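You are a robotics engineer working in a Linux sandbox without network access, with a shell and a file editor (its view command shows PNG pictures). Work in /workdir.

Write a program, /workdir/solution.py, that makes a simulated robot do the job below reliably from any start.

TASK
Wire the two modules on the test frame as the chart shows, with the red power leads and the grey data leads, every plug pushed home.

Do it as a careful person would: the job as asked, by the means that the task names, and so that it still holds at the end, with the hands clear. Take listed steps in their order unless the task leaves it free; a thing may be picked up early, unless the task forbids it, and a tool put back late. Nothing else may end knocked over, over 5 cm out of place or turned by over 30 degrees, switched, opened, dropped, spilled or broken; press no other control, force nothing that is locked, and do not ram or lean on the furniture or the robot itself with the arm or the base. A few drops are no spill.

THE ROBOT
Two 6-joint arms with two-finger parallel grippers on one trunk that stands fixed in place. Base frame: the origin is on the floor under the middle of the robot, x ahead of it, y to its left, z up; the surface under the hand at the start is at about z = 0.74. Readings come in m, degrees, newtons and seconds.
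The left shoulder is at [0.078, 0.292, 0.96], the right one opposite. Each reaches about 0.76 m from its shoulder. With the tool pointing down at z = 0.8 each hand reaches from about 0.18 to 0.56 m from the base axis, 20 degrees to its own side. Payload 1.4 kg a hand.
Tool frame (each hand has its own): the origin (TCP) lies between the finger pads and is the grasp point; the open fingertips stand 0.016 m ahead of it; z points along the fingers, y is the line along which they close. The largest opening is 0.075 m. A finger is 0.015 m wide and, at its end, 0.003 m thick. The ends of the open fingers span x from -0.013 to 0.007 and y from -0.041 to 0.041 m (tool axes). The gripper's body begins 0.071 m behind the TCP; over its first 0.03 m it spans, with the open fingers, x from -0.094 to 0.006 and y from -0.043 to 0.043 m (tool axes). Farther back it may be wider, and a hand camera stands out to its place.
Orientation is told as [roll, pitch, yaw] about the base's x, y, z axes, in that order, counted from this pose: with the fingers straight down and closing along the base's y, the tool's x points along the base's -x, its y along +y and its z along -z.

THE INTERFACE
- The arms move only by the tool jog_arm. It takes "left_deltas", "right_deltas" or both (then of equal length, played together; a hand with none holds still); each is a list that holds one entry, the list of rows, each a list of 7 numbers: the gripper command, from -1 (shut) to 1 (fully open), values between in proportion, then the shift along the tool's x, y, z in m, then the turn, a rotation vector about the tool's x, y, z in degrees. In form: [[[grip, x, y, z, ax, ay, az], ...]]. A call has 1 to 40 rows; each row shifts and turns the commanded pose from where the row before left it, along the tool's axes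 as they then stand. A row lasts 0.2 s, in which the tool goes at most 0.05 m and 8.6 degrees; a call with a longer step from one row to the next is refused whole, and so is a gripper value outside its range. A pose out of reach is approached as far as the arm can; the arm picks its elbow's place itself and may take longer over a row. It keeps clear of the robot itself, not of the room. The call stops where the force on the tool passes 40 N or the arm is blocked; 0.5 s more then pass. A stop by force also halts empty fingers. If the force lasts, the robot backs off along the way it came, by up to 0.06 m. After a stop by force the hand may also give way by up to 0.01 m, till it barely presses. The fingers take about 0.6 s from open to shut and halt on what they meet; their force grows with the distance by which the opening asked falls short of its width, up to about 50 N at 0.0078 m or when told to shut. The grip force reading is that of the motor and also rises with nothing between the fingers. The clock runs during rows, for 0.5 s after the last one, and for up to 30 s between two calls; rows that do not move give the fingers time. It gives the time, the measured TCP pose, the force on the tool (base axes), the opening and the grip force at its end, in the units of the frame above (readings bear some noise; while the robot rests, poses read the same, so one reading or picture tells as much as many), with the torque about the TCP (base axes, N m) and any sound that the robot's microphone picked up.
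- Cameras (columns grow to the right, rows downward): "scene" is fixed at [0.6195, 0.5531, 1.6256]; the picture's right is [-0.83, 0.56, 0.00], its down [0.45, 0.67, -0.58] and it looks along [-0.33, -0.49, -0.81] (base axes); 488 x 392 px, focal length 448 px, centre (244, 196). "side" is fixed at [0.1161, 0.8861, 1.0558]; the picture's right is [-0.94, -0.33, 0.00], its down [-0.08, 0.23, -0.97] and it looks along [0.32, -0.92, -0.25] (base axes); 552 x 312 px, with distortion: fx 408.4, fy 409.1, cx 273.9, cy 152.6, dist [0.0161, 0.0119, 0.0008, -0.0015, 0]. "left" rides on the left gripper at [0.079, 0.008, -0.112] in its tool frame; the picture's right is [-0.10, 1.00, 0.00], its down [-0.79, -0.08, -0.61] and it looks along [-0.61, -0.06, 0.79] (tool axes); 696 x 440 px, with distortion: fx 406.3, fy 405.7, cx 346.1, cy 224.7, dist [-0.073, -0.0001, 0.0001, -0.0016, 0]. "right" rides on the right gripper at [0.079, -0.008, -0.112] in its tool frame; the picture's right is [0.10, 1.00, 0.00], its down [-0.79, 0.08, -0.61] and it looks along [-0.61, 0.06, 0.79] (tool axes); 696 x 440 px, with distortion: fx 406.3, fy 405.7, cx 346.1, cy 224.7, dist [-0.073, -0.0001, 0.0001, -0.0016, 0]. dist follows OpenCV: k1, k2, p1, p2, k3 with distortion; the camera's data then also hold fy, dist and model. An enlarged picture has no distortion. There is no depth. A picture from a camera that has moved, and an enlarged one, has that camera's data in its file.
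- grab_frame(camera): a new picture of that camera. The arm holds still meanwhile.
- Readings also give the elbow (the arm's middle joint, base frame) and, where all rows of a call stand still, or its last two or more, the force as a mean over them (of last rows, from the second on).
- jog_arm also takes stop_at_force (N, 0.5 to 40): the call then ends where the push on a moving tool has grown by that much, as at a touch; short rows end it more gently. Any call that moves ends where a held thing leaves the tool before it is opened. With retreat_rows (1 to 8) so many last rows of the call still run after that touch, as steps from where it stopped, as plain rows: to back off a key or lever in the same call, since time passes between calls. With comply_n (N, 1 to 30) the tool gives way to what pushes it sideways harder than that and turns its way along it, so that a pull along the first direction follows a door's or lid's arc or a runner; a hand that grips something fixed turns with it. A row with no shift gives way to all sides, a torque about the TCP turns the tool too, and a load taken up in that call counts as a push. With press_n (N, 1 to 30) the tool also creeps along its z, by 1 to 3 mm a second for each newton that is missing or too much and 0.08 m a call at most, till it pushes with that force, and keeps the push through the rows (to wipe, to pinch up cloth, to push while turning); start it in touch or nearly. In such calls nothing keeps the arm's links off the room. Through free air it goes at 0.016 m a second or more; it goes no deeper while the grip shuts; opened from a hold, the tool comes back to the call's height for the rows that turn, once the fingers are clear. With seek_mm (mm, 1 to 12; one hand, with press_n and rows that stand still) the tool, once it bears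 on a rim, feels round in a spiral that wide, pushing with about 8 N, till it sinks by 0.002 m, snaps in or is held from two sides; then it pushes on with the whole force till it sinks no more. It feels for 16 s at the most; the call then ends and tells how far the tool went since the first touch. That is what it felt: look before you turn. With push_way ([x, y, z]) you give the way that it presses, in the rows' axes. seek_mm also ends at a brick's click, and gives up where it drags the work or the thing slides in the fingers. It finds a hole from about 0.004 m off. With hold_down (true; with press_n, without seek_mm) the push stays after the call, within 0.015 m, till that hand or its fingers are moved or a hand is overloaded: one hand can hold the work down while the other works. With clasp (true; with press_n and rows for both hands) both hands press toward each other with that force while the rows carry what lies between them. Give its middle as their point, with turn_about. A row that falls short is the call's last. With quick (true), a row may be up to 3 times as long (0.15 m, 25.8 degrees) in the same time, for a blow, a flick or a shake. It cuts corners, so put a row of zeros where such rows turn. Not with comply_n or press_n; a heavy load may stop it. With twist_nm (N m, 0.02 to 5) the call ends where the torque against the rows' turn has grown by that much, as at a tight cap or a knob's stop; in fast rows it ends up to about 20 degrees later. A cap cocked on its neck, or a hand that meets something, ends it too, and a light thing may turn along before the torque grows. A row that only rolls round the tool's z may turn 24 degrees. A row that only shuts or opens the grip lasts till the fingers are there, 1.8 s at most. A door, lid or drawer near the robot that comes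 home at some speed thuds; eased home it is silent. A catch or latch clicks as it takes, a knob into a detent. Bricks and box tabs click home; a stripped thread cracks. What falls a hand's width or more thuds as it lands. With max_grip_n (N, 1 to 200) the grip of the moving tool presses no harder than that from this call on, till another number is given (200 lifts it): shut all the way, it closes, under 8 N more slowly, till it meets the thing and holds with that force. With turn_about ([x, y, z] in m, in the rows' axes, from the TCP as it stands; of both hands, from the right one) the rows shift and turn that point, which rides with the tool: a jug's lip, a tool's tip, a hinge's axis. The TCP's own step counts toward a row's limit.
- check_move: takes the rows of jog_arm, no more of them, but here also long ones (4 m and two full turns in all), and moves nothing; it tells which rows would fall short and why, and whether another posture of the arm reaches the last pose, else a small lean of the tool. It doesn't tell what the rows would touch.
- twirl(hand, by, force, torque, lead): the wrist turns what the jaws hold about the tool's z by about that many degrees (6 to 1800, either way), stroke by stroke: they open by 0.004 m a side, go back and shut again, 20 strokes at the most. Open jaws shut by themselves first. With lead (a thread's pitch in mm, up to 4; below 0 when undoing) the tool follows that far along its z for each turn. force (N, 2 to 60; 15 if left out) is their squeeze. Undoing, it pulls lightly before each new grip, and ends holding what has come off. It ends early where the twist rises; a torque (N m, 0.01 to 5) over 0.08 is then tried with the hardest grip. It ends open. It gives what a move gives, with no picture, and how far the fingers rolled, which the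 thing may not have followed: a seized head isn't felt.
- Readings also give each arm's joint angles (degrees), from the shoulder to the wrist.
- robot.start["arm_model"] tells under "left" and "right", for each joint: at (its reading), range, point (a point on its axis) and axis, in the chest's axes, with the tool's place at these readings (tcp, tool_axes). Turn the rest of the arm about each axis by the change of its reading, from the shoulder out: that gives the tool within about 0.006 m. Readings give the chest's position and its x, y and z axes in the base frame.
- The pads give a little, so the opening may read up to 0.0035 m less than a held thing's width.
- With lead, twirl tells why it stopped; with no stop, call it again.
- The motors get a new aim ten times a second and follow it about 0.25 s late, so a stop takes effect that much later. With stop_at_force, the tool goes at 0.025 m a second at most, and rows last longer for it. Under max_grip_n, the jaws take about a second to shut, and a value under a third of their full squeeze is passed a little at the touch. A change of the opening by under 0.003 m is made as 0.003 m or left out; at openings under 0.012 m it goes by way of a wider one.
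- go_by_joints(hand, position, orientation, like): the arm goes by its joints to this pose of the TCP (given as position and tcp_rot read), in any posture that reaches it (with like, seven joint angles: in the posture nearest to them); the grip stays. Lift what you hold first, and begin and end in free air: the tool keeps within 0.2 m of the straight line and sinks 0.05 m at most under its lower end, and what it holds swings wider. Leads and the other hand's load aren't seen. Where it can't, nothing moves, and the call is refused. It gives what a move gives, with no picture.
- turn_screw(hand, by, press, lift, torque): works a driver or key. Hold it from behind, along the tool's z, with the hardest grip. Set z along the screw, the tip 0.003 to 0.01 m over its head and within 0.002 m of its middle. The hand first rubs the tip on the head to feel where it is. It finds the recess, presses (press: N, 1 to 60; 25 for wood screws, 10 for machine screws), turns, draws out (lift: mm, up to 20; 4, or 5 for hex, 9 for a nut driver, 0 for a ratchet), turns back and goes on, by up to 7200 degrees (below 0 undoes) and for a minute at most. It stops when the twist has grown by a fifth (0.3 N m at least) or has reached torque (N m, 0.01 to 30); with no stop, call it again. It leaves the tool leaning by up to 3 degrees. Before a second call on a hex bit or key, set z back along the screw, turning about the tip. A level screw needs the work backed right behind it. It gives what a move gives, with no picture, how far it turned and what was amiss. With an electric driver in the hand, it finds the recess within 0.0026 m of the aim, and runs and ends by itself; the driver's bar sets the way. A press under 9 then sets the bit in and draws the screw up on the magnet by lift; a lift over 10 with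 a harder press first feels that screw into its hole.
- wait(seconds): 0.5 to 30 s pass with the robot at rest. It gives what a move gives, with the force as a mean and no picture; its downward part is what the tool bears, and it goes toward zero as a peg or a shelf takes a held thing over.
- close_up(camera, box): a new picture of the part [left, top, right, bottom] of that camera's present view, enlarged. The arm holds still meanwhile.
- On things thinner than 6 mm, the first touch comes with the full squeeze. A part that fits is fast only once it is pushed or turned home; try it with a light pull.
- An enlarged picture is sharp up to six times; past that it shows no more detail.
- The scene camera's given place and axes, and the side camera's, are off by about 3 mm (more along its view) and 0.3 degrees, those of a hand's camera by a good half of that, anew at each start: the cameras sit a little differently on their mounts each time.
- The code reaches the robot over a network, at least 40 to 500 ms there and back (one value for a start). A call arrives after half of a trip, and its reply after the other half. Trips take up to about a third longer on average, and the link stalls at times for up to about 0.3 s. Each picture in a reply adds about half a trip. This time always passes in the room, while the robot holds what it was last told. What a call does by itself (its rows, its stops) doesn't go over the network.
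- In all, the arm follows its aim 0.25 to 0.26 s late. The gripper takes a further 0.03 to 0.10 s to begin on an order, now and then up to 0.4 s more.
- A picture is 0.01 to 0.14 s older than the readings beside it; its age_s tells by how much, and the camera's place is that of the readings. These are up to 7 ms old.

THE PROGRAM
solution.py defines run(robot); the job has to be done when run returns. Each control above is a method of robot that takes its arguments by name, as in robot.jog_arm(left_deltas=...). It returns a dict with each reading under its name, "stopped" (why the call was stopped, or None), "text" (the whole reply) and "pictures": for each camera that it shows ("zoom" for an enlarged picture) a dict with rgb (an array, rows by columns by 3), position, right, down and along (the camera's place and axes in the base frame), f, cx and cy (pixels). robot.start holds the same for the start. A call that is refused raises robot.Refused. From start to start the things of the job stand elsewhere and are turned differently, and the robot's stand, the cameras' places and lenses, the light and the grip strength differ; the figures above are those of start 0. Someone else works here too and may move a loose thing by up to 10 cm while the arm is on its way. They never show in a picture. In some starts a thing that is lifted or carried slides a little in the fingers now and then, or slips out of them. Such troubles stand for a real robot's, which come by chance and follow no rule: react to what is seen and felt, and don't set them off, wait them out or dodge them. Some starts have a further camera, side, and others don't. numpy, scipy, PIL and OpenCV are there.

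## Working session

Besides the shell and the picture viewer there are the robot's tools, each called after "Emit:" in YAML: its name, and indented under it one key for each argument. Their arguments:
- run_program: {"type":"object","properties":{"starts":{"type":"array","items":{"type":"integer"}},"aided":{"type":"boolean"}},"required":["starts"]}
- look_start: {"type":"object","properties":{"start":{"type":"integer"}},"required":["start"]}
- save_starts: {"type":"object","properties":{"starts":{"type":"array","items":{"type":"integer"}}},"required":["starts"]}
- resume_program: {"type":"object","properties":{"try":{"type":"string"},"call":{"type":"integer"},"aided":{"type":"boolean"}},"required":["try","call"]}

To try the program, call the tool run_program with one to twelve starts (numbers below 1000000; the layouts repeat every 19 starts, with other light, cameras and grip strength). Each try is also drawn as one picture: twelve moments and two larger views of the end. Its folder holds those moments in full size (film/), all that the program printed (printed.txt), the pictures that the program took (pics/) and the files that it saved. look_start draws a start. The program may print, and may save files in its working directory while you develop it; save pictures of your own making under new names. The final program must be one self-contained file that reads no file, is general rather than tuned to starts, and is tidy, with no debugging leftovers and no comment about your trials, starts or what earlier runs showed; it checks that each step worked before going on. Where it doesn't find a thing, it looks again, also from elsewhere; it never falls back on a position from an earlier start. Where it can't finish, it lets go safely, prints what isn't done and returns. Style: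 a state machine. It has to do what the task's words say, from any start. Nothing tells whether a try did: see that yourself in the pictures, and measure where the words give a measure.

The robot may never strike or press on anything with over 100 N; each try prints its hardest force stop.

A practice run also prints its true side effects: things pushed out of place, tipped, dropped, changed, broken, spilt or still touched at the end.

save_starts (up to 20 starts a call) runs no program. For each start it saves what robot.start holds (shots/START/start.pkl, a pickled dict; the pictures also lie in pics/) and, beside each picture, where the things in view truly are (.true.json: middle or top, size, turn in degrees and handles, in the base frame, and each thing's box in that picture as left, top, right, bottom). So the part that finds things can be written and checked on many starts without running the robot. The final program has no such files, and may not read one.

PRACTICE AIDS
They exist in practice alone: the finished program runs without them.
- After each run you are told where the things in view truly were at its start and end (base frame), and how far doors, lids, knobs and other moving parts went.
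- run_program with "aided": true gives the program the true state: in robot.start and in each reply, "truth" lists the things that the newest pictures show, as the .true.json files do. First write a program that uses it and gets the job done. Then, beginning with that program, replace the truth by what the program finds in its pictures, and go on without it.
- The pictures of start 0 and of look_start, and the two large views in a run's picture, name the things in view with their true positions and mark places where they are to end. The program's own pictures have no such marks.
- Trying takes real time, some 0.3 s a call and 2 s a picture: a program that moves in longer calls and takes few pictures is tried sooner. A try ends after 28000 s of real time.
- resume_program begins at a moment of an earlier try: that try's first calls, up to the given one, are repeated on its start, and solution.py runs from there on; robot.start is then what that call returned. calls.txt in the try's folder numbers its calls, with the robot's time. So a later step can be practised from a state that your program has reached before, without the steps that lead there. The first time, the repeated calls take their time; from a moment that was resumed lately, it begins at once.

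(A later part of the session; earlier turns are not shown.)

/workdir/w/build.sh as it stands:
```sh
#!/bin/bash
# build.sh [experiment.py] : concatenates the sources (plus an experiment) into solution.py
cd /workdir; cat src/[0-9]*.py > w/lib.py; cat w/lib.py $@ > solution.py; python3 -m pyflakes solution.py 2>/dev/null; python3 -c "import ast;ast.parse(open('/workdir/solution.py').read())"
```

Emit:
run_program:
  starts: [582027,444051,164997,541793,989035,218149,62863,676013,849085,869587,69669,614666]
  aided: true

```text
start 582027: the program ran to its end; ended at 1204 s after 880 calls; force stops 0; side effects: none; picture: runs/073_start582027/film.png
truly, at the start (base frame, m): red power lead middle [0.411, 0.375, 0.743]; power plug middle [0.296, 0.388, 0.746], turned -86.0 degrees; power plug middle [0.299, 0.347, 0.746], turned -86.0 degrees; red power lead middle [0.39, 0.228, 0.743]; power plug middle [0.293, 0.25, 0.746], turned -116.0 degrees; power plug middle [0.274, 0.212, 0.746], turned -116.0 degrees; grey data lead middle [0.495, -0.203, 0.743]; data plug middle [0.387, -0.182, 0.746], turned -99.0 degrees; data plug middle [0.381, -0.223, 0.746], turned -99.0 degrees; grey data lead middle [0.336, -0.208, 0.744]; data plug middle [0.247, -0.153, 0.746], turned -64.0 degrees; data plug middle [0.266, -0.19, 0.746], turned -64.0 degrees; relay middle [0.355, 0.545, 0.752], turned -89.0 degrees
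truly, at the end (base frame, m): red power lead middle [0.459, 0.187, 0.872]; power plug middle [0.372, 0.163, 0.793], turned -90.0 degrees; power plug middle [0.472, 0.122, 0.789], turned -89.0 degrees; red power lead middle [0.451, 0.023, 0.819]; power plug middle [0.472, -0.042, 0.789], turned 91.0 degrees; power plug middle [0.372, 0.067, 0.793], turned -91.0 degrees; grey data lead middle [0.512, 0.038, 0.802]; data plug middle [0.472, -0.089, 0.789], turned -89.0 degrees; data plug middle [0.472, 0.17, 0.789], turned -91.0 degrees; grey data lead middle [0.478, -0.061, 0.828]; data plug middle [0.372, -0.081, 0.787], turned -89.0 degrees; data plug middle [0.472, 0.006, 0.789], turned -89.0 degrees; relay middle [0.355, 0.545, 0.752], turned -89.0 degrees; hub board middle [0.435, 0.625, 0.75], turned -87.0 degrees
Setback: the fingers hold too little of the plug
Setback: the fingers hold too little of the plug
All leads are plugged in.

start 444051: the program ran to its end; ended at 948 s after 657 calls; force stops 0; side effects: none; picture: runs/073_start444051/film.png
truly, at the start (base frame, m): red power lead middle [0.472, 0.27, 0.743]; power plug middle [0.37, 0.324, 0.746], turned -108.0 degrees; power plug middle [0.357, 0.284, 0.746], turned -108.0 degrees; red power lead middle [0.532, 0.179, 0.743]; power plug middle [0.43, 0.224, 0.746], turned -100.0 degrees; power plug middle [0.423, 0.183, 0.746], turned -100.0 degrees; grey data lead middle [0.357, -0.25, 0.743]; data plug middle [0.238, -0.247, 0.746], turned -65.0 degrees; data plug middle [0.256, -0.285, 0.746], turned -65.0 degrees; grey data lead middle [0.546, -0.347, 0.743]; data plug middle [0.435, -0.383, 0.746], turned -62.0 degrees; data plug middle [0.456, -0.42, 0.746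], turned -62.0 degrees; relay middle [0.355, 0.445, 0.752], turned -89.0 degrees; wiring chart middle [0.701, -0.007, 0.873], turned -90.0 degrees; fuse middle [0.275, 0.495, 0.752], turned -87.0 degrees
truly, at the end (base frame, m): red power lead middle [0.455, 0.082, 0.88]; power plug middle [0.372, 0.063, 0.793], turned -90.0 degrees; power plug middle [0.472, 0.022, 0.789], turned -89.0 degrees; red power lead middle [0.477, -0.073, 0.814]; power plug middle [0.472, -0.142, 0.789], turned -88.0 degrees; power plug middle [0.372, -0.033, 0.793], turned -89.0 degrees; grey data lead middle [0.474, -0.177, 0.83]; data plug middle [0.372, -0.181, 0.787], turned -89.0 degrees; data plug middle [0.472, -0.094, 0.789], turned -91.0 degrees; grey data lead middle [0.509, -0.06, 0.817]; data plug middle [0.472, -0.189, 0.789], turned -89.0 degrees; data plug middle [0.472, 0.07, 0.789], turned -91.0 degrees; relay middle [0.355, 0.445, 0.752], turned -89.0 degrees; fuse middle [0.275, 0.495, 0.752], turned -87.0 degrees; fuse middle [0.275, 0.55, 0.752], turned -91.0 degrees; hub board middle [0.435, 0.525, 0.75], turned -87.0 degrees
All leads are plugged in.

start 164997: the program ran to its end; ended at 3589 s after 1655 calls; force stops 0; side effects: none; picture: runs/073_start164997/film.png
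truly, at the start (base frame, m): red power lead middle [0.401, 0.383, 0.744]; power plug middle [0.306, 0.449, 0.746], turned -116.0 degrees; power plug middle [0.288, 0.411, 0.746], turned -113.0 degrees; red power lead middle [0.427, 0.318, 0.744]; power plug middle [0.315, 0.286, 0.746], turned -66.0 degrees; power plug middle [0.334, 0.25, 0.746], turned -62.0 degrees; grey data lead middle [0.308, -0.136, 0.745]; data plug middle [0.212, -0.069, 0.746], turned -95.0 degrees; data plug middle [0.208, -0.111, 0.746], turned -95.0 degrees; grey data lead middle [0.311, -0.211, 0.743]; data plug middle [0.192, -0.219, 0.746], turned -55.0 degrees; data plug middle [0.215, -0.254, 0.746], turned -55.0 degrees; wiring chart middle [0.66, 0.105, 0.873], turned -79.0 degrees; relay middle [0.305, 0.545, 0.752], turned -89.0 degrees
truly, at the end (base frame, m): red power lead middle [0.649, 0.319, 0.745]; power plug middle [0.761, 0.355, 0.747], turned -84.0 degrees; power plug middle [0.764, 0.305, 0.747], turned -85.0 degrees; red power lead middle [0.429, 0.029, 0.802]; power plug middle [0.422, -0.042, 0.789], turned -89.0 degrees; power plug middle [0.322, 0.067, 0.793], turned -90.0 degrees; grey data lead middle [0.401, 0.021, 0.796]; data plug middle [0.422, -0.09, 0.789], turned -91.0 degrees; data plug middle [0.422, 0.17, 0.789], turned -91.0 degrees; grey data lead middle [0.312, -0.215, 0.743]; data plug middle [0.192, -0.219, 0.746], turned -56.0 degrees; data plug middle [0.217, -0.253, 0.746], turned -59.0 degrees; relay middle [0.305, 0.545, 0.752], turned -89.0 degrees; fuse middle [0.225, 0.595, 0.752], turned -87.0 degrees; receiver card middle [0.305, 0.62, 0.749], turned -94.0 degrees; hub board middle [0.385, 0.625, 0.75], turned -87.0 degrees
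Setback: no loose power plug is to be seen
Setback: no loose power plug is to be seen
Setback: no loose power plug is to be seen
Setback: no loose power plug is to be seen
Setback: no loose power plug is to be seen
Setback: no loose power plug is to be seen
Setback: no loose power plug is to be seen
Setback: no loose power plug is to be seen
Setback: no loose power plug is to be seen
Setback: no loose power plug is to be seen
Setback: no loose power plug is to be seen
Setback: no loose power plug is to be seen
Setback: no loose power plug is to be seen
Setback: no loose power plug is to be seen
Setback: no loose power plug is to be seen
Setback: no loose power plug is to be seen
Setback: no loose power plug is to be seen
Setback: no loose power plug is to be seen
Setback: no loose power plug is to be seen
Setback: no loose power plug is to be seen
Setback: no loose power plug is to be seen
Setback: no loose power plug is to be seen
Setback: no loose power plug is to be seen
Setback: no loose power plug is to be seen
Setback: no loose power plug is to be seen
Not done: the lead from blue 5 V to A; the lead from Y to green IN; the last check of the plugs

start 541793: the program ran to its end; ended at 1062 s after 731 calls; force stops 1, the hardest at 40 N; side effects: none; picture: runs/073_start541793/film.png
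truly, at the start (base frame, m): red power lead middle [0.364, 0.458, 0.743]; power plug middle [0.257, 0.413, 0.746], turned -57.0 degrees; power plug middle [0.28, 0.378, 0.746], turned -57.0 degrees; red power lead middle [0.307, 0.261, 0.743]; power plug middle [0.192, 0.256, 0.746], turned -78.0 degrees; power plug middle [0.201, 0.215, 0.746], turned -78.0 degrees; grey data lead middle [0.306, -0.192, 0.743]; data plug middle [0.201, -0.146, 0.746], turned -106.0 degrees; data plug middle [0.189, -0.187, 0.746], turned -106.0 degrees; grey data lead middle [0.423, -0.313, 0.743]; data plug middle [0.329, -0.244, 0.746], turned -116.0 degrees; data plug middle [0.311, -0.282, 0.746], turned -116.0 degrees; wiring chart middle [0.673, 0.109, 0.873], turned -98.0 degrees; relay middle [0.305, 0.545, 0.752], turned -89.0 degrees; fuse middle [0.225, 0.595, 0.752], turned -87.0 degrees
truly, at the end (base frame, m): red power lead middle [0.404, 0.182, 0.881]; power plug middle [0.322, 0.163, 0.793], turned -90.0 degrees; power plug middle [0.422, 0.122, 0.789], turned -89.0 degrees; red power lead middle [0.427, 0.037, 0.808]; power plug middle [0.422, -0.042, 0.789], turned -88.0 degrees; power plug middle [0.322, 0.067, 0.793], turned -91.0 degrees; grey data lead middle [0.404, 0.004, 0.807]; data plug middle [0.322, -0.081, 0.787], turned -89.0 degrees; data plug middle [0.422, 0.006, 0.789], turned -90.0 degrees; grey data lead middle [0.462, 0.041, 0.815]; data plug middle [0.422, -0.09, 0.789], turned -89.0 degrees; data plug middle [0.422, 0.17, 0.789], turned -91.0 degrees; relay middle [0.305, 0.545, 0.752], turned -89.0 degrees; fuse middle [0.225, 0.595, 0.752], turned -87.0 degrees; receiver card middle [0.305, 0.62, 0.749], turned -94.0 degrees;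 fuse middle [0.225, 0.65, 0.752], turned -91.0 degrees
Setback: the plug isn't where it was seen
Setback: the plug isn't where it was seen
All leads are plugged in.

start 989035: the program ran to its end; ended at 2156 s after 1343 calls; force stops 14, the hardest at 51 N; side effects: none; picture: runs/073_start989035/film.png
truly, at the start (base frame, m): red power lead middle [0.353, 0.358, 0.743]; power plug middle [0.239, 0.335, 0.746], turned -68.0 degrees; power plug middle [0.255, 0.296, 0.746], turned -68.0 degrees; red power lead middle [0.283, 0.173, 0.745]; power plug middle [0.218, 0.141, 0.746], turned -111.0 degrees; power plug middle [0.203, 0.101, 0.746], turned -111.0 degrees; grey data lead middle [0.363, -0.203, 0.743]; data plug middle [0.244, -0.204, 0.746], turned -65.0 degrees; data plug middle [0.262, -0.242, 0.746], turned -65.0 degrees; grey data lead middle [0.481, -0.403, 0.743]; data plug middle [0.383, -0.341, 0.746], turned -112.0 degrees; data plug middle [0.368, -0.38, 0.746], turned -112.0 degrees; wiring chart middle [0.676, 0.027, 0.873], turned -84.0 degrees
truly, at the end (base frame, m): red power lead middle [0.402, 0.128, 0.885]; power plug middle [0.322, 0.113, 0.793], turned -90.0 degrees; power plug middle [0.422, 0.072, 0.789], turned -90.0 degrees; red power lead middle [0.417, -0.004, 0.796]; power plug middle [0.422, -0.092, 0.789], turned -91.0 degrees; power plug middle [0.322, 0.018, 0.793], turned -90.0 degrees; grey data lead middle [0.459, -0.009, 0.826]; data plug middle [0.422, -0.14, 0.789], turned -89.0 degrees; data plug middle [0.422, 0.12, 0.789], turned -91.0 degrees; grey data lead middle [0.328, -0.22, 0.78]; data plug middle [0.323, -0.131, 0.787], turned -90.0 degrees; data plug middle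 [0.329, -0.225, 0.754], turned 98.0 degrees; hub board middle [0.385, 0.575, 0.75], turned -87.0 degrees; power supply middle [0.475, 0.575, 0.755], turned -87.0 degrees
Setback: the plug in the hand can't be made out
Setback: stopped in row 6 (right hand): the force on the tool passed its limit at 49 N (the readings are from after the stop); the commanded pose is now the measured one
Setback: stopped in row 3 (right hand): the force on the tool passed its limit at 45 N (the readings are from after the stop); the commanded pose is now the measured one
Setback: stopped in row 3 (right hand): the force on the tool passed its limit at 51 N (the readings are from after the stop); the commanded pose is now the measured one
Setback: stopped in row 3 (right hand): the force on the tool passed its limit at 47 N (the readings are from after the stop); the commanded pose is now the measured one
Setback: stopped in row 2 (right hand): the force on the tool passed its limit at 50 N (the readings are from after the stop); the commanded pose is now the measured one
Setback: stopped in row 3 (right hand): the force on the tool passed its limit at 42 N (the readings are from after the stop); the commanded pose is now the measured one
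Setback: the plug isn't where it was seen
Setback: the plug isn't where it was seen
Not done: the lead from Y to green IN; the last check of the plugs

start 218149: the program ran to its end; ended at 1145 s after 714 calls; force stops 0; side effects: none; picture: runs/073_start218149/film.png
truly, at the start (base frame, m): red power lead middle [0.535, 0.412, 0.743]; power plug middle [0.419, 0.407, 0.746], turned -77.0 degrees; power plug middle [0.429, 0.366, 0.746], turned -77.0 degrees; red power lead middle [0.355, 0.199, 0.743]; power plug middle [0.239, 0.2, 0.746], turned -80.0 degrees; power plug middle [0.246, 0.159, 0.746], turned -80.0 degrees; grey data lead middle [0.456, -0.229, 0.743]; data plug middle [0.34, -0.238, 0.746], turned -75.0 degrees; data plug middle [0.351, -0.278, 0.746], turned -75.0 degrees; grey data lead middle [0.367, -0.329, 0.743]; data plug middle [0.268, -0.266, 0.746], turned -110.0 degrees; data plug middle [0.254, -0.305, 0.746], turned -110.0 degrees
truly, at the end (base frame, m): red power lead middle [0.446, 0.119, 0.893]; power plug middle [0.372, 0.113, 0.793], turned -90.0 degrees; power plug middle [0.472, 0.072, 0.789], turned -90.0 degrees; red power lead middle [0.477, -0.008, 0.808]; power plug middle [0.472, -0.092, 0.789], turned -89.0 degrees; power plug middle [0.372, 0.017, 0.793], turned -91.0 degrees; grey data lead middle [0.516, 0.001, 0.823]; data plug middle [0.472, -0.14, 0.789], turned -89.0 degrees; data plug middle [0.472, 0.12, 0.789], turned -91.0 degrees; grey data lead middle [0.463, -0.046, 0.814]; data plug middle [0.372, -0.131, 0.787], turned -89.0 degrees; data plug middle [0.472, -0.044, 0.789], turned -91.0 degrees; relay middle [0.355, 0.495, 0.752], turned -89.0 degrees; fuse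 middle [0.275, 0.545, 0.752], turned -87.0 degrees; fuse middle [0.275, 0.6, 0.752], turned -91.0 degrees; receiver card middle [0.355, 0.57, 0.749], turned -94.0 degrees
Setback: the plug isn't where it was seen
Setback: the plug isn't where it was seen
All leads are plugged in.

start 62863: the program ran to its end; ended at 972 s after 621 calls; force stops 0; side effects: none; picture: runs/073_start62863/film.png
truly, at the start (base frame, m): red power lead middle [0.379, 0.304, 0.743]; power plug middle [0.299, 0.387, 0.746], turned -126.0 degrees; power plug middle [0.274, 0.353, 0.746], turned -126.0 degrees; red power lead middle [0.37, 0.237, 0.747]; power plug middle [0.275, 0.292, 0.746], turned -119.0 degrees; power plug middle [0.254, 0.256, 0.746], turned -119.0 degrees; grey data lead middle [0.479, -0.168, 0.745]; data plug middle [0.363, -0.165, 0.746], turned -77.0 degrees; data plug middle [0.372, -0.206, 0.746], turned -77.0 degrees; grey data lead middle [0.449, -0.222, 0.743]; data plug middle [0.346, -0.274, 0.746], turned -53.0 degrees; data plug middle [0.371, -0.308, 0.746], turned -53.0 degrees; wiring chart middle [0.731, 0.155, 0.873], turned -89.0 degrees; relay middle [0.355, 0.545, 0.752], turned -89.0 degrees
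truly, at the end (base frame, m): red power lead middle [0.454, 0.18, 0.883]; power plug middle [0.372, 0.163, 0.793], turned -90.0 degrees; power plug middle [0.472, 0.122, 0.789], turned -90.0 degrees; red power lead middle [0.47, 0.036, 0.811]; power plug middle [0.472, -0.042, 0.789], turned -88.0 degrees; power plug middle [0.372, 0.067, 0.793], turned -89.0 degrees; grey data lead middle [0.452, 0.021, 0.805]; data plug middle [0.472, -0.09, 0.789], turned -91.0 degrees; data plug middle [0.472, 0.17, 0.789], turned -91.0 degrees; grey data lead middle [0.447, 0.015, 0.816]; data plug middle [0.372, -0.081, 0.787], turned -89.0 degrees; data plug middle [0.472, 0.006, 0.789], turned -90.0 degrees; relay middle [0.355, 0.545, 0.752], turned -89.0 degrees; fuse middle [0.275, 0.595, 0.752], turned -87.0 degrees; receiver card middle [0.355, 0.62, 0.749], turned -94.0 degrees; fuse middle [0.275, 0.65, 0.752], turned -91.0 degrees
All leads are plugged in.

start 676013: the program ran to its end; ended at 1003 s after 659 calls; force stops 0; side effects: none; picture: runs/073_start676013/film.png
truly, at the start (base frame, m): red power lead middle [0.374, 0.322, 0.743]; power plug middle [0.26, 0.301, 0.746], turned -69.0 degrees; power plug middle [0.275, 0.262, 0.746], turned -69.0 degrees; red power lead middle [0.498, 0.154, 0.743]; power plug middle [0.398, 0.211, 0.746], turned -112.0 degrees; power plug middle [0.382, 0.173, 0.746], turned -112.0 degrees; grey data lead middle [0.321, -0.239, 0.745]; data plug middle [0.24, -0.16, 0.746], turned -86.0 degrees; data plug middle [0.243, -0.202, 0.746], turned -86.0 degrees; grey data lead middle [0.357, -0.308, 0.743]; data plug middle [0.25, -0.263, 0.746], turned -103.0 degrees; data plug middle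 [0.241, -0.304, 0.746], turned -102.0 degrees
truly, at the end (base frame, m): red power lead middle [0.455, 0.083, 0.879]; power plug middle [0.372, 0.063, 0.793], turned -90.0 degrees; power plug middle [0.472, 0.022, 0.789], turned -89.0 degrees; red power lead middle [0.474, -0.063, 0.813]; power plug middle [0.472, -0.142, 0.789], turned -88.0 degrees; power plug middle [0.372, -0.033, 0.793], turned -90.0 degrees; grey data lead middle [0.485, -0.064, 0.801]; data plug middle [0.472, 0.07, 0.789], turned -90.0 degrees; data plug middle [0.472, -0.19, 0.789], turned -90.0 degrees; grey data lead middle [0.459, -0.098, 0.821]; data plug middle [0.372, -0.181, 0.787], turned -90.0 degrees; data plug middle [0.472, -0.094, 0.789], turned -91.0 degrees; relay middle [0.355, 0.445, 0.752], turned -89.0 degrees; fuse middle [0.275, 0.495, 0.752], turned -87.0 degrees; hub board middle [0.435, 0.525, 0.75], turned -87.0 degrees
Setback: the plug in the hand can't be made out
All leads are plugged in.

start 849085: the program ran to its end; ended at 1544 s after 907 calls; force stops 1, the hardest at 43 N; side effects: none; picture: runs/073_start849085/film.png
truly, at the start (base frame, m): red power lead middle [0.51, 0.302, 0.743]; power plug middle [0.431, 0.388, 0.746], turned -127.0 degrees; power plug middle [0.406, 0.354, 0.746], turned -127.0 degrees; red power lead middle [0.404, 0.216, 0.743]; power plug middle [0.288, 0.221, 0.746], turned -82.0 degrees; power plug middle [0.294, 0.18, 0.746], turned -82.0 degrees; grey data lead middle [0.61, -0.258, 0.746]; data plug middle [0.502, -0.219, 0.747], turned -96.0 degrees; data plug middle [0.492, -0.266, 0.747], turned -99.0 degrees; grey data lead middle [0.59, -0.276, 0.744]; data plug middle [0.48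, -0.316, 0.746], turned -58.0 degrees; data plug middle [0.503, -0.351, 0.746], turned -61.0 degrees; relay middle [0.405, 0.495, 0.752], turned -89.0 degrees; fuse middle [0.325, 0.545, 0.752], turned -87.0 degrees; wiring chart middle [0.777, 0.095, 0.873], turned -78.0 degrees
truly, at the end (base frame, m): red power lead middle [0.5, 0.124, 0.888]; power plug middle [0.422, 0.113, 0.793], turned -90.0 degrees; power plug middle [0.522, 0.072, 0.789], turned -90.0 degrees; red power lead middle [0.527, -0.011, 0.813]; power plug middle [0.522, -0.092, 0.789], turned -88.0 degrees; power plug middle [0.422, 0.017, 0.793], turned -92.0 degrees; grey data lead middle [0.509, -0.026, 0.803]; data plug middle [0.522, -0.14, 0.789], turned -91.0 degrees; data plug middle [0.522, 0.12, 0.789], turned -91.0 degrees; grey data lead middle [0.476, -0.031, 0.84]; data plug middle [0.522, -0.044, 0.789], turned 91.0 degrees; data plug middle [0.422, -0.131, 0.787], turned 90.0 degrees; fuse middle [0.325, 0.545, 0.752], turned -87.0 degrees; relay middle [0.405, 0.495, 0.752], turned -89.0 degrees; receiver card middle [0.405, 0.57, 0.749], turned -94.0 degrees
Setback: the plug isn't where it was seen
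Setback: the plug isn't where it was seen
Setback: the plug in the hand can't be made out
All leads are plugged in.

start 869587: the program ran to its end; ended at 1231 s after 706 calls; force stops 1, the hardest at 46 N; side effects: none; picture: runs/073_start869587/film.png
truly, at the start (base frame, m): red power lead middle [0.532, 0.244, 0.743]; power plug middle [0.445, 0.32, 0.746], turned -121.0 degrees; power plug middle [0.424, 0.284, 0.746], turned -121.0 degrees; red power lead middle [0.353, 0.147, 0.76]; power plug middle [0.256, 0.205, 0.746], turned -101.0 degrees; power plug middle [0.248, 0.163, 0.746], turned -101.0 degrees; grey data lead middle [0.375, -0.26, 0.743]; data plug middle [0.279, -0.195, 0.746], turned -114.0 degrees; data plug middle [0.262, -0.233, 0.746], turned -114.0 degrees; grey data lead middle [0.402, -0.42, 0.743]; data plug middle [0.301, -0.362, 0.746], turned -110.0 degrees; data plug middle [0.287, -0.402, 0.746], turned -110.0 degrees; wiring chart middle [0.717, 0.061, 0.873], turned -92.0 degrees; relay middle [0.355, 0.495, 0.752], turned -89.0 degrees
truly, at the end (base frame, m): red power lead middle [0.456, 0.127, 0.884]; power plug middle [0.373, 0.113, 0.793], turned -90.0 degrees; power plug middle [0.472, 0.072, 0.789], turned -90.0 degrees; red power lead middle [0.445, -0.054, 0.803]; power plug middle [0.472, -0.091, 0.789], turned -92.0 degrees; power plug middle [0.372, 0.017, 0.793], turned -90.0 degrees; grey data lead middle [0.516, -0.009, 0.824]; data plug middle [0.472, -0.14, 0.789], turned -89.0 degrees; data plug middle [0.473, 0.12, 0.789], turned -90.0 degrees; grey data lead middle [0.47, -0.113, 0.832]; data plug middle [0.372, -0.131, 0.787], turned -89.0 degrees; data plug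 middle [0.472, -0.044, 0.789], turned -89.0 degrees; relay middle [0.355, 0.495, 0.752], turned -89.0 degrees; fuse middle [0.275, 0.545, 0.752], turned -87.0 degrees; receiver card middle [0.355, 0.57, 0.749], turned -94.0 degrees; hub board middle [0.435, 0.575, 0.75], turned -87.0 degrees
All leads are plugged in.

start 69669: the program ran to its end; ended at 1211 s after 647 calls; force stops 2, the hardest at 40 N; side effects: none; picture: runs/073_start69669/film.png
truly, at the start (base frame, m): red power lead middle [0.381, 0.318, 0.743]; power plug middle [0.297, 0.273, 0.746], turned -82.0 degrees; power plug middle [0.303, 0.231, 0.746], turned -82.0 degrees; red power lead middle [0.497, 0.246, 0.743]; power plug middle [0.397, 0.297, 0.746], turned -115.0 degrees; power plug middle [0.38, 0.259, 0.746], turned -114.0 degrees; grey data lead middle [0.399, -0.142, 0.744]; data plug middle [0.293, -0.103, 0.746], turned -60.0 degrees; data plug middle [0.314, -0.14, 0.746], turned -60.0 degrees; grey data lead middle [0.515, -0.253, 0.743]; data plug middle [0.4, -0.268, 0.746], turned -72.0 degrees; data plug middle [0.413, -0.308, 0.746], turned -72.0 degrees
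truly, at the end (base frame, m): red power lead middle [0.491, 0.212, 0.829]; power plug middle [0.423, 0.163, 0.793], turned -90.0 degrees; power plug middle [0.522, 0.122, 0.789], turned -89.0 degrees; red power lead middle [0.517, 0.036, 0.8]; power plug middle [0.522, -0.042, 0.789], turned -88.0 degrees; power plug middle [0.422, 0.067, 0.793], turned -90.0 degrees; grey data lead middle [0.509, 0.023, 0.804]; data plug middle [0.522, 0.17, 0.789], turned -91.0 degrees; data plug middle [0.522, -0.089, 0.789], turned -91.0 degrees; grey data lead middle [0.521, -0.013, 0.828]; data plug middle [0.423, -0.081, 0.787], turned -90.0 degrees; data plug middle [0.522, 0.006, 0.789], turned -90.0 degrees; fuse middle [0.325, 0.595, 0.752], turned -87.0 degrees; relay middle [0.405, 0.545, 0.752], turned -89.0 degrees
All leads are plugged in.

start 614666: the program ran to its end; ended at 974 s after 615 calls; force stops 0; side effects: none; picture: runs/073_start614666/film.png
truly, at the start (base frame, m): red power lead middle [0.36, 0.154, 0.743]; power plug middle [0.262, 0.217, 0.746], turned -113.0 degrees; power plug middle [0.246, 0.178, 0.746], turned -113.0 degrees; red power lead middle [0.341, 0.09, 0.745]; power plug middle [0.24, 0.049, 0.746], turned -69.0 degrees; power plug middle [0.255, 0.01, 0.746], turned -69.0 degrees; grey data lead middle [0.383, -0.34, 0.743]; data plug middle [0.271, -0.31, 0.746], turned -95.0 degrees; data plug middle [0.268, -0.352, 0.746], turned -95.0 degrees; grey data lead middle [0.431, -0.473, 0.743]; data plug middle [0.317, -0.452, 0.746], turned -90.0 degrees; data plug middle [0.317, -0.494, 0.746], turned -90.0 degrees; relay middle [0.355, 0.395, 0.752], turned -89.0 degrees; wiring chart middle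 [0.695, 0.027, 0.873], turned -83.0 degrees
truly, at the end (base frame, m): red power lead middle [0.456, 0.034, 0.877]; power plug middle [0.372, 0.013, 0.793], turned -90.0 degrees; power plug middle [0.472, -0.028, 0.789], turned -90.0 degrees; red power lead middle [0.47, -0.118, 0.799]; power plug middle [0.472, -0.192, 0.789], turned -90.0 degrees; power plug middle [0.373, -0.083, 0.793], turned -91.0 degrees; grey data lead middle [0.508, -0.111, 0.815]; data plug middle [0.472, -0.24, 0.789], turned -89.0 degrees; data plug middle [0.472, 0.02, 0.789], turned -91.0 degrees; grey data lead middle [0.449, -0.138, 0.811]; data plug middle [0.372, -0.231, 0.787], turned -89.0 degrees; data plug middle [0.472, -0.144, 0.789], turned -90.0 degrees; relay middle [0.355, 0.395, 0.752], turned -89.0 degrees; hub board middle [0.435, 0.475, 0.75], turned -87.0 degrees
All leads are plugged in.
```

```bash
cd /workdir && w/build.sh; w/s 073 164997 | head -24 | cut -c1-300; w/s 073 989035 | cut -c1-420
```

```text
== 073_start164997
32 S d(-110,-109,h-5,t4,r-1)q0l15 H81(10,13) lay_out53 pv59 pr77 H24(-3,19) t6.2 * F-0.3 OK:green OUT
101 S d(44,-293,h54,t3,r0)q0l25 H71(8,20) pv119 pr135 H32(-6,20) pv142 pr154 H26(-7,19) pv161 pr173 H22(-8,19) t6.3 * F-0.6 OK:X
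199 G <pop> pr206 H21(-5,14) f6.9 t4.3 * F-0.3 OK:blue IN
232 S p(12,209,h28,t-3,r-0)q0l30 H57(3,19) lay_out248 pv254 pr269 H15(-5,21) t4.1 * F-0.3 OK:A
293 S start_over340
340 G <pop> lay_out347 pr352 H18(-3,11) t4.7 * F-0.0 OK:A
384 S p(-16,256,h-28,t-3,r7)q0l20 H70(8,16) pv411 pr428 H16(-2,21) t3.6 * F-0.4 OK:green 5 V
456 G <pop> pr462 H18(-2,12) t6.3 * F-0.3 OK:C
486 S !!529:no loose power plug is to be seen!!
532 S !!575:no loose power plug is to be seen!!
578 S !!622:no loose power plug is to be seen!!
625 S !!668:no loose power plug is to be seen!!
671 S !!714:no loose power plug is to be seen!!
717 S !!762:no loose power plug is to be seen!!
765 S !!808:no loose power plug is to be seen!!
811 S !!853:no loose power plug is to be seen!!
856 S !!899:no loose power plug is to be seen!!
902 S !!945:no loose power plug is to be seen!!
948 S !!992:no loose power plug is to be seen!!
995 S !!1038:no loose power plug is to be seen!!
1041 S !!1085:no loose power plug is to be seen!!
1088 S !!1134:no loose power plug is to be seen!!
1137 S !!1181:no loose power plug is to be seen!!
== 073_start989035
32 S d(-77,-194,h25,t1,r-0)q0l5 H85(10,11) pv48 pr67 H19(-4,17) t6.3 * F-0.3 OK:green OUT
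93 S d(14,-210,h12,t2,r0)q0l-5 H96(10,10) pv108 pr127 H27(-2,21) t6.8 F6.7 t6.8 F6.6 H6.6 t6.8 F6.7 t6.5 F6.5 H6.6 t6.2 pr224 H28(-1,20) t3.6 * F-0.4 OK:blue IN
248 S p(-120,111,h-21,t-3,r-1)q0l5 H78(8,14) pv270 pr289 H22(-4,22) t4.9 * F0.0 OK:A
313 S p(-104,152,h-18,t-2,r0)q0l0 H93(10,13) pv334 pr353 H28(-2,22) t6.1 * F-0.4 OK:green 5 V
383 G <pop> pr389 H19(-2,12) t5.0 * F-0.1 OK:C
413 S p(-67,306,h22,t3,r-1)q0l35 H57(4,17) pv430 pr445 H20(-5,20) t1.7 * F-0.2 OK:blue 5 V
473 S p(47,229,h-26,t-3,r14)q0l20 H66(6,18) pv486 pr502 H18(-3,22) t2.8 * F-0.2 OK:A
528 S d(61,-332,h-22,t-2,r1)q0l30 H56(3,18) pv543 pr558 H20(-5,19) t4.2 * F0.1 OK:Y
590 S d(46,-323,h67,t1,r1)q0l35 H56(6,16) pv603 pr618 H26(-2,17) f10.1 t6.4 F1.5 * H0.3 OK:green IN
648 V green OUT=0.8 green 5 V=0.5 Y=1.1 green IN=3.4 green IN=3.1 green IN=2.6
666 G <pop> pr672 H17(-6,11) brush683 t6.2 * F-0.2 OK:green IN
702 V green OUT=0.8 green 5 V=0.5 Y=1.0 green IN=3.7 green IN=2.9 green IN=3.2
720 G <pop> pr726 !!733:in the hand can't be made out!! lay_down736
740 S d(-100,-80,h-19,t26,r127)q3l35 H60(-0,17) pv753 !!769:row 6 (right hand): the force on the tool passed its limit !! lay_down772 !!773:row 3 (right hand): the force on the tool passed its limit !! lay_down776 !!777:row 3 (right hand): the force on the tool passed its limit !! lay_down780 !!781:row 3 (right hand): the force on the tool passed its limit !! lay_down784 !!785:row 2 (right hand): the force on the too
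796 S start_over831
831 G <pop> lay_out838 pr843 H18(-3,10) t4.5 * F-0.2 OK:Y
869 S d(31,-164,h92,t4,r6)q9l99 slide875 !!883:isn't where it was seen!!
887 S d(20,-174,h74,t8,r-3)q9l99 slide893 !!901:isn't where it was seen!!
905 S start_over909
909 G <pop> lay_out915 pr920 H20(-2,12) t2.3 * F0.0 OK:Y
948 S start_over982
982 G <pop> lay_out989 pr994 H19(-2,11) t1.9 * F-0.1 OK:Y
1018 S d(13,-212,h-172,t1,r124)q9l99 start_over1024
1024 G <pop> lay_out1030 pr1035 H19(-2,12) t3.6 * F-0.3 OK:Y
1067 S d(12,-213,h-174,t0,r125)q9l99 start_over1073
1073 G <pop> lay_out1079 pr1084 H18(-2,12) t1.8 * F-0.1 OK:Y
1108 S d(7,-215,h-172,t-0,r121)q9l99 start_over1114
1114 G <pop> lay_out1120 pr1125 H20(-2,12) t2.5 * F-0.0 OK:Y
1155 S d(10,-213,h-168,t0,r124)q9l99 start_over1161
1161 G <pop> lay_out1167 pr1172 H20(-2,12) t2.3 * F-0.2 OK:Y
1196 S d(9,-214,h-164,t-7,r121)q9l99 start_over1202
1202 G <pop> lay_out1208 pr1213 H20(-2,11) t4.2 * F0.0 OK:Y
1241 S d(12,-215,h-174,t1,r124)q9l99 start_over1247
1247 G <pop> lay_out1253 pr1258 H22(-5,14) f6.8 t3.8 * F-0.1 OK:Y
1286 S d(11,-217,h-176,t1,r124)q9l99 start_over1292
1292 G <pop> lay_out1298 pr1303 H18(-2,11) t4.2 * F0.2 OK:Y
1335 S d(8,-216,h-172,t0,r122)q9l99 start_over1341 finish1341 END1342
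```

View /workdir/runs/073_start989035/film.png

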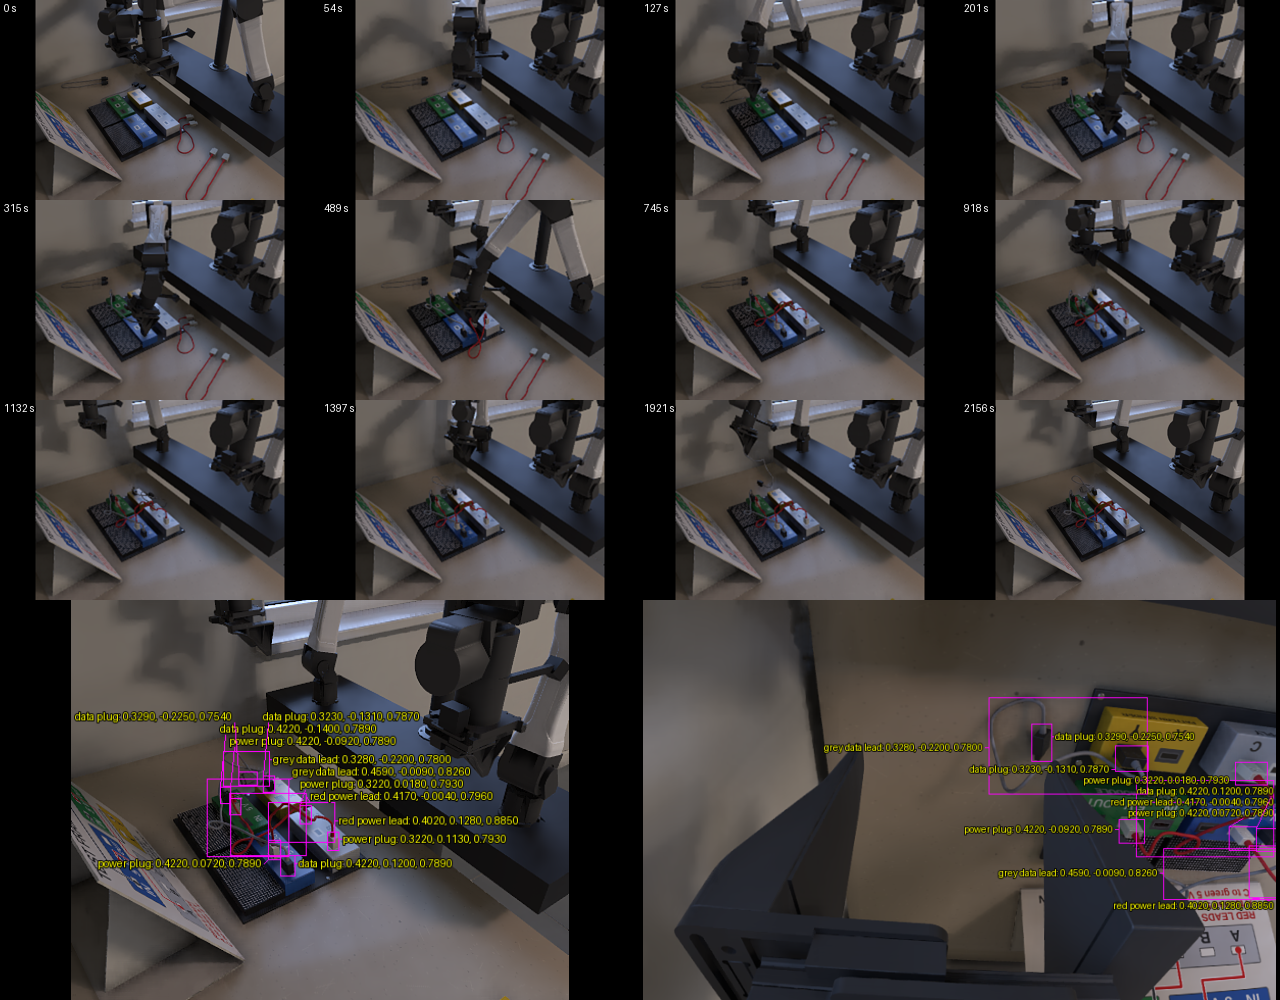

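```bash
cd /workdir && sed -n 140,320p src/70_plugs.py
```

```text
        for height in np.arange(0, 0.1, 0.005):
            if self.room_for(shift(0, 0, height) @ tool, opening) >= clearance:
                break
        return shift(0, 0, height) @ tool


class Grasp:
    """A way to take a lying plug: across which faces, and with how much of a lean toward its nose."""

    PLAY = 12 * MM

    def __init__(self, plug, kind, quarter, lean, depth):
        self.shape = SHAPES[kind, quarter % 2 == 1]
        self.quarter, self.lean, self.depth = quarter, lean, depth
        self.opening = self.shape.width + self.PLAY
        self.plug = plug @ pose(turn(Z * quarter * np.pi / 2))
        heading, tilt, self.roll = attitude(self.plug)
        self.followed = np.clip(self.roll, -28 * DEG, 28 * DEG)
        axes = turn(Y * (90 - lean) * DEG)
        lowest = (np.array([(5, 0, 16), (-6, 0, 16), (-16.8, 0, 5)]) * MM @ axes[:, 0]).min()
        x = HINGE_X - (axes @ self.shape.hinge)[0]
        self.held = pose(axes, (x, 0, (lowest + depth * MM - x * axes[0, 0]) / axes[2, 0]))
        self.tool = lying(plug[:3, 3], heading, tilt, self.followed) @ inverse(self.held)


def plan_grasp(arm, terrain, plug, kind, leans=range(50, -16, -5), spare=0.0):
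    """The best grasp that is within reach and clear, with room to spare beside the fingers; None if there is none."""
    ways = []
    for quarter in range(4):
        roll = abs(attitude(plug @ pose(turn(Z * quarter * np.pi / 2)))[2]) / DEG
        ways += [(min(lean, 30) + 0.1 * lean + 6 * depth - 1.5 * roll - 15 * (quarter % 2), quarter, lean, depth)
                 for lean, depth in itertools.product(leans, (4.5, 3)) if roll < 60]
    for _, *way in sorted(ways, reverse=True):
        grasp = Grasp(plug, kind, *way)
        heel = apply(grasp.tool, [(-0.093, side * 0.055, -0.053) for side in (-1, 1)])
        if (heel[:, 2].min() > TABLE_Z + 8 * MM
                and all(terrain.room_for(grasp.tool, grasp.opening + wider) > 2 * MM for wider in {0.0, 2 * spare})
                and arm.aim(grasp.tool)[2] > 3 * DEG):
            return grasp
    return None


def plan_slide(arm, terrain, plug, kind, tether):
    """How to slide a plug, under the shut fingertips, to where it can be taken; None if there is no way.

    Gives the hand's pose on the plug and the shift. The tether is where the lead's other end is plugged in, if it is.
    """
    skin = apply(plug, SHAPES[kind, False].skin)
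    here, top = place_of(plug), np.r_[plug[:2, 3], skin[:, 2].max()]
    least = min(terrain.clearance(skin + 1 * MM * Z), 1 * MM) - 0.5 * MM
    ways = [turn(Z * angle * DEG) @ X * length * MM
            for length in (30, 45, 60, 80, 110, 150, 190) for angle in range(0, 360, 20)]

    def cost(way):
        pull = [np.linalg.norm(here + way - end) - max(np.linalg.norm(here - end), 0.13) for end in tether]
        return np.linalg.norm(way) + max([0] + pull)

    for way in sorted(ways, key=cost):
        goal = lying(np.r_[(here + way)[:2], TABLE_Z + 6.5 * MM], attitude(plug)[0])
        if (all(terrain.clearance(skin + 1 * MM * Z + way * part) > least for part in np.linspace(0.1, 1, 10))
                and plan_grasp(arm, terrain, goal, kind, (10, -5), 8 * MM)):
            for pitch, roll, yaw in itertools.product((-5, -20, 15, -35), (0, 15, -15), (0, 30, -30, 60, -60, 90, -90)):
                tool = pose(tool_axes(roll, pitch, yaw), top) @ shift(-2 * MM, 0, -16.5 * MM)
                path = [pose(place=way * part) @ tool for part in np.linspace(0, 1, 5)]
                if (all(terrain.room_for(shift(0, 0, 3 * MM) @ each, 0) > 2.5 * MM for each in path)
                        and all(arm.aim(each)[2] > 3 * DEG for each in path[::4])):
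                    return tool, way
    return None


def plan_pivot(arm, terrain, frame, shape, held, wanted):
    """How to turn a held plug toward the wanted lean against the back of a box; None if there is no room.

    The nose meets the wall first; then the fingers come to rest on the wall's top edge and rock upright
    on it. Gives the hand's poses before they touch, those after, and the plug's pose in the hand at the end.
    """
    hinge = apply(held, shape.hinge) * (1, 0, 1)
    corners = np.array([(shape.nose[0], 0, 20), (shape.body[0], 0, 12)]) * MM - shape.hinge

    def out(tilt):
        return (corners @ turn(Y * tilt)[0]).max()

    def lean_on_wall(pitch):
        tilts = np.arange(-10, 60) * DEG
        return pitch + np.interp((FINGER_REST - hinge) @ turn(-Y * pitch)[0], list(map(out, tilts)), tilts)

    def hand(edge, pitch, point):
        return frame @ pose(tool_axes(0, -pitch / DEG, 0), edge) @ shift(*-point)

    def paths(edge, pitches):
        first, last = lean_of(held) - pitches[0], lean_on_wall(pitches[0]) - pitches[0]
        tilts = np.linspace(first, last, 2 + int(abs(first - last) / (8 * DEG)))
        drops = np.array([corners[0] @ turn(Y * tilt)[2] for tilt in tilts])
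        deepest = drops[-1] - (FINGER_REST - hinge) @ turn(-Y * pitches[0])[2]
        depths = np.interp(tilts, [last, max(last, 30 * DEG) + DEG], [deepest, 13 * MM])
        free = [hand(edge + (out(tilt) + 3 * MM * (tilt == first), 0, drop - depth), pitches[0], hinge)
                for tilt, drop, depth in zip(tilts[:-1], drops, depths)]
        return free, [hand(edge, pitch, FINGER_REST) for pitch in pitches]

    here = apply(inverse(frame), arm.tool[:3, 3])
    edges = [np.array([x1, y, top]) * MM for _, x1, y0, y1, top in (BOXES["supply"], BOXES["sender"])
             for y in np.arange(y0 + 18, y1 - 16, 6)]
    least = next((pitch for pitch in np.arange(-18, 30) * DEG if lean_on_wall(pitch) >= wanted), 30 * DEG)
    for steepest, end in itertools.product((45 * DEG, 40 * DEG), least + np.arange(0, 22, 3) * DEG):
        start = max(end, min(lean_of(held) - 42 * DEG, steepest))
        pitches = np.linspace(start, end, 2 + int((start - end) / (9 * DEG)))
        for edge in sorted(edges, key=lambda edge: abs(edge[1] - here[1])):
            free, resting = paths(edge, pitches)
            if all(terrain.room_for(pose(place=4 * MM * frame[:3, 0]) @ tool, shape.width) > 1 * MM
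                   and arm.aim(tool)[2] > 2 * DEG for tool in (resting[0], resting[-1])):
                slipped = hinge + np.array(PIVOT_SLIP[shape.kind]) * MM
                swing = pose(turn(Y * (lean_on_wall(end) - lean_of(held))), slipped)
                return free, resting, swing @ shift(*-hinge) @ held
    return None


def viewpoint(arm, terrain, place, yaw):
    """A pose of the open hand from which its camera sees this place well, or None."""
    for turned, pitch in itertools.product((yaw, yaw / 2, 0), (0, -15, 15, 25, 35, -30)):
        tool = pose(tool_axes(0, pitch, turned / DEG), place) @ shift(0.014, 0, -0.065)
        tool = terrain.raised(tool, 0.075, 12 * MM)
        eye = apply(tool, arm.mount[:3, 3])
        if (not terrain.hides(eye, place + box_corners(-10, 10, -10, 10, 8, 10)).any()
                and terrain.room_for(tool, 0.075) > 10 * MM and arm.aim(tool)[2] > 3 * DEG):
            return tool
    return None


def resting_pose(arm, middle):
    """Where a hand is out of the other one's way, if the work lies at this y."""
    return pose(tool_axes(0, 0, 0), (0.22, 0.5 * middle + 0.33 * SIDE[arm.hand], 1.02))


def free_place(arm, terrain, frame, shape, held, sockets, loose, liked):
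    """The hand's pose for laying a held plug down: in the clear, in reach of its other end, and near a liked place."""
    best, best_score = None, -np.inf
    for pitch in {np.clip(90 - lean_of(held) / DEG, -30, most) for most in (30, 8)}:
        axes = tool_axes(0, pitch, 0)
        drop = min(apply(pose(axes) @ held, shape.corners)[:, 2].min(), -17 * MM)
        for x, y in itertools.product(np.arange(-110, 141, 20) * MM, np.arange(0, 381, 20) * MM):
            place = apply(frame, (x, y * SIDE[arm.hand], 2 * MM - drop))
            tool = pose(axes, place)
            away = cdist(place[:2] + np.outer((0, 0.04, 0.08, 0.12), (1, 0)), trails(loose)).min(initial=0.05)
            taut = max([np.linalg.norm(place - place_of(seat(frame, socket, 0))) - 0.24 for socket in sockets] + [0])
            room = min(terrain.room_for(shift(0, 0, 0.04) @ tool, 0.075), 0.04)
            score = 2 * away - 4 * taut + room - 0.2 * np.linalg.norm(place[:2] - liked) + 0.001 * pitch
            if score > best_score and terrain.room_for(tool, 0.06) > 0 and arm.aim(tool)[2] > 3 * DEG:
                best, best_score = tool, score
    return best


def seat(frame, socket, yaw):
    """Pose of a plug that is home in the socket, for a hand of this yaw (degrees)."""
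    return frame @ pose(tool_axes(0, 0, yaw), (np.array(SOCKETS[socket][1]) + (0, 0, 12)) * MM)


def likeliest_hole(rims):
    """Where to set the nose down, in the seat's axes, after it has met the rim at these places."""
    spots = np.stack(np.meshgrid(np.arange(-4, 4.1, 0.2), np.arange(-2, 2.05, 0.1)), -1) * MM
    chance = np.exp(-0.5 * (((spots - HOLE) / (0.9 * MM, 0.4 * MM)) ** 2).sum(-1))
    for rim in rims:
        chance *= np.where((np.abs(spots - rim[:2]) < (0.9 * MM, 0.45 * MM)).all(-1), 0.2, 1)
    return spots.reshape(-1, 2)[cv2.GaussianBlur(chance, (0, 0), 2.5).argmax()]


def upright_grip(lean):
    """Pose in the hand of a plug that is held for pushing in."""
    axes = turn(Y * lean)
    return pose(axes, np.array([-1, 0, 16]) * MM - axes[:, 2] * 4 * MM)


def least_lean(arm, where):
    """The least lean at which the arm reaches a seat and the space over it."""
    for lean in np.arange(6, 60, 2) * DEG:
        if all(arm.aim(shift(0, 0, up) @ where @ inverse(upright_grip(lean)))[2] > 6 * DEG for up in (0, 0.035)):
            return lean
    return np.pi / 2
```

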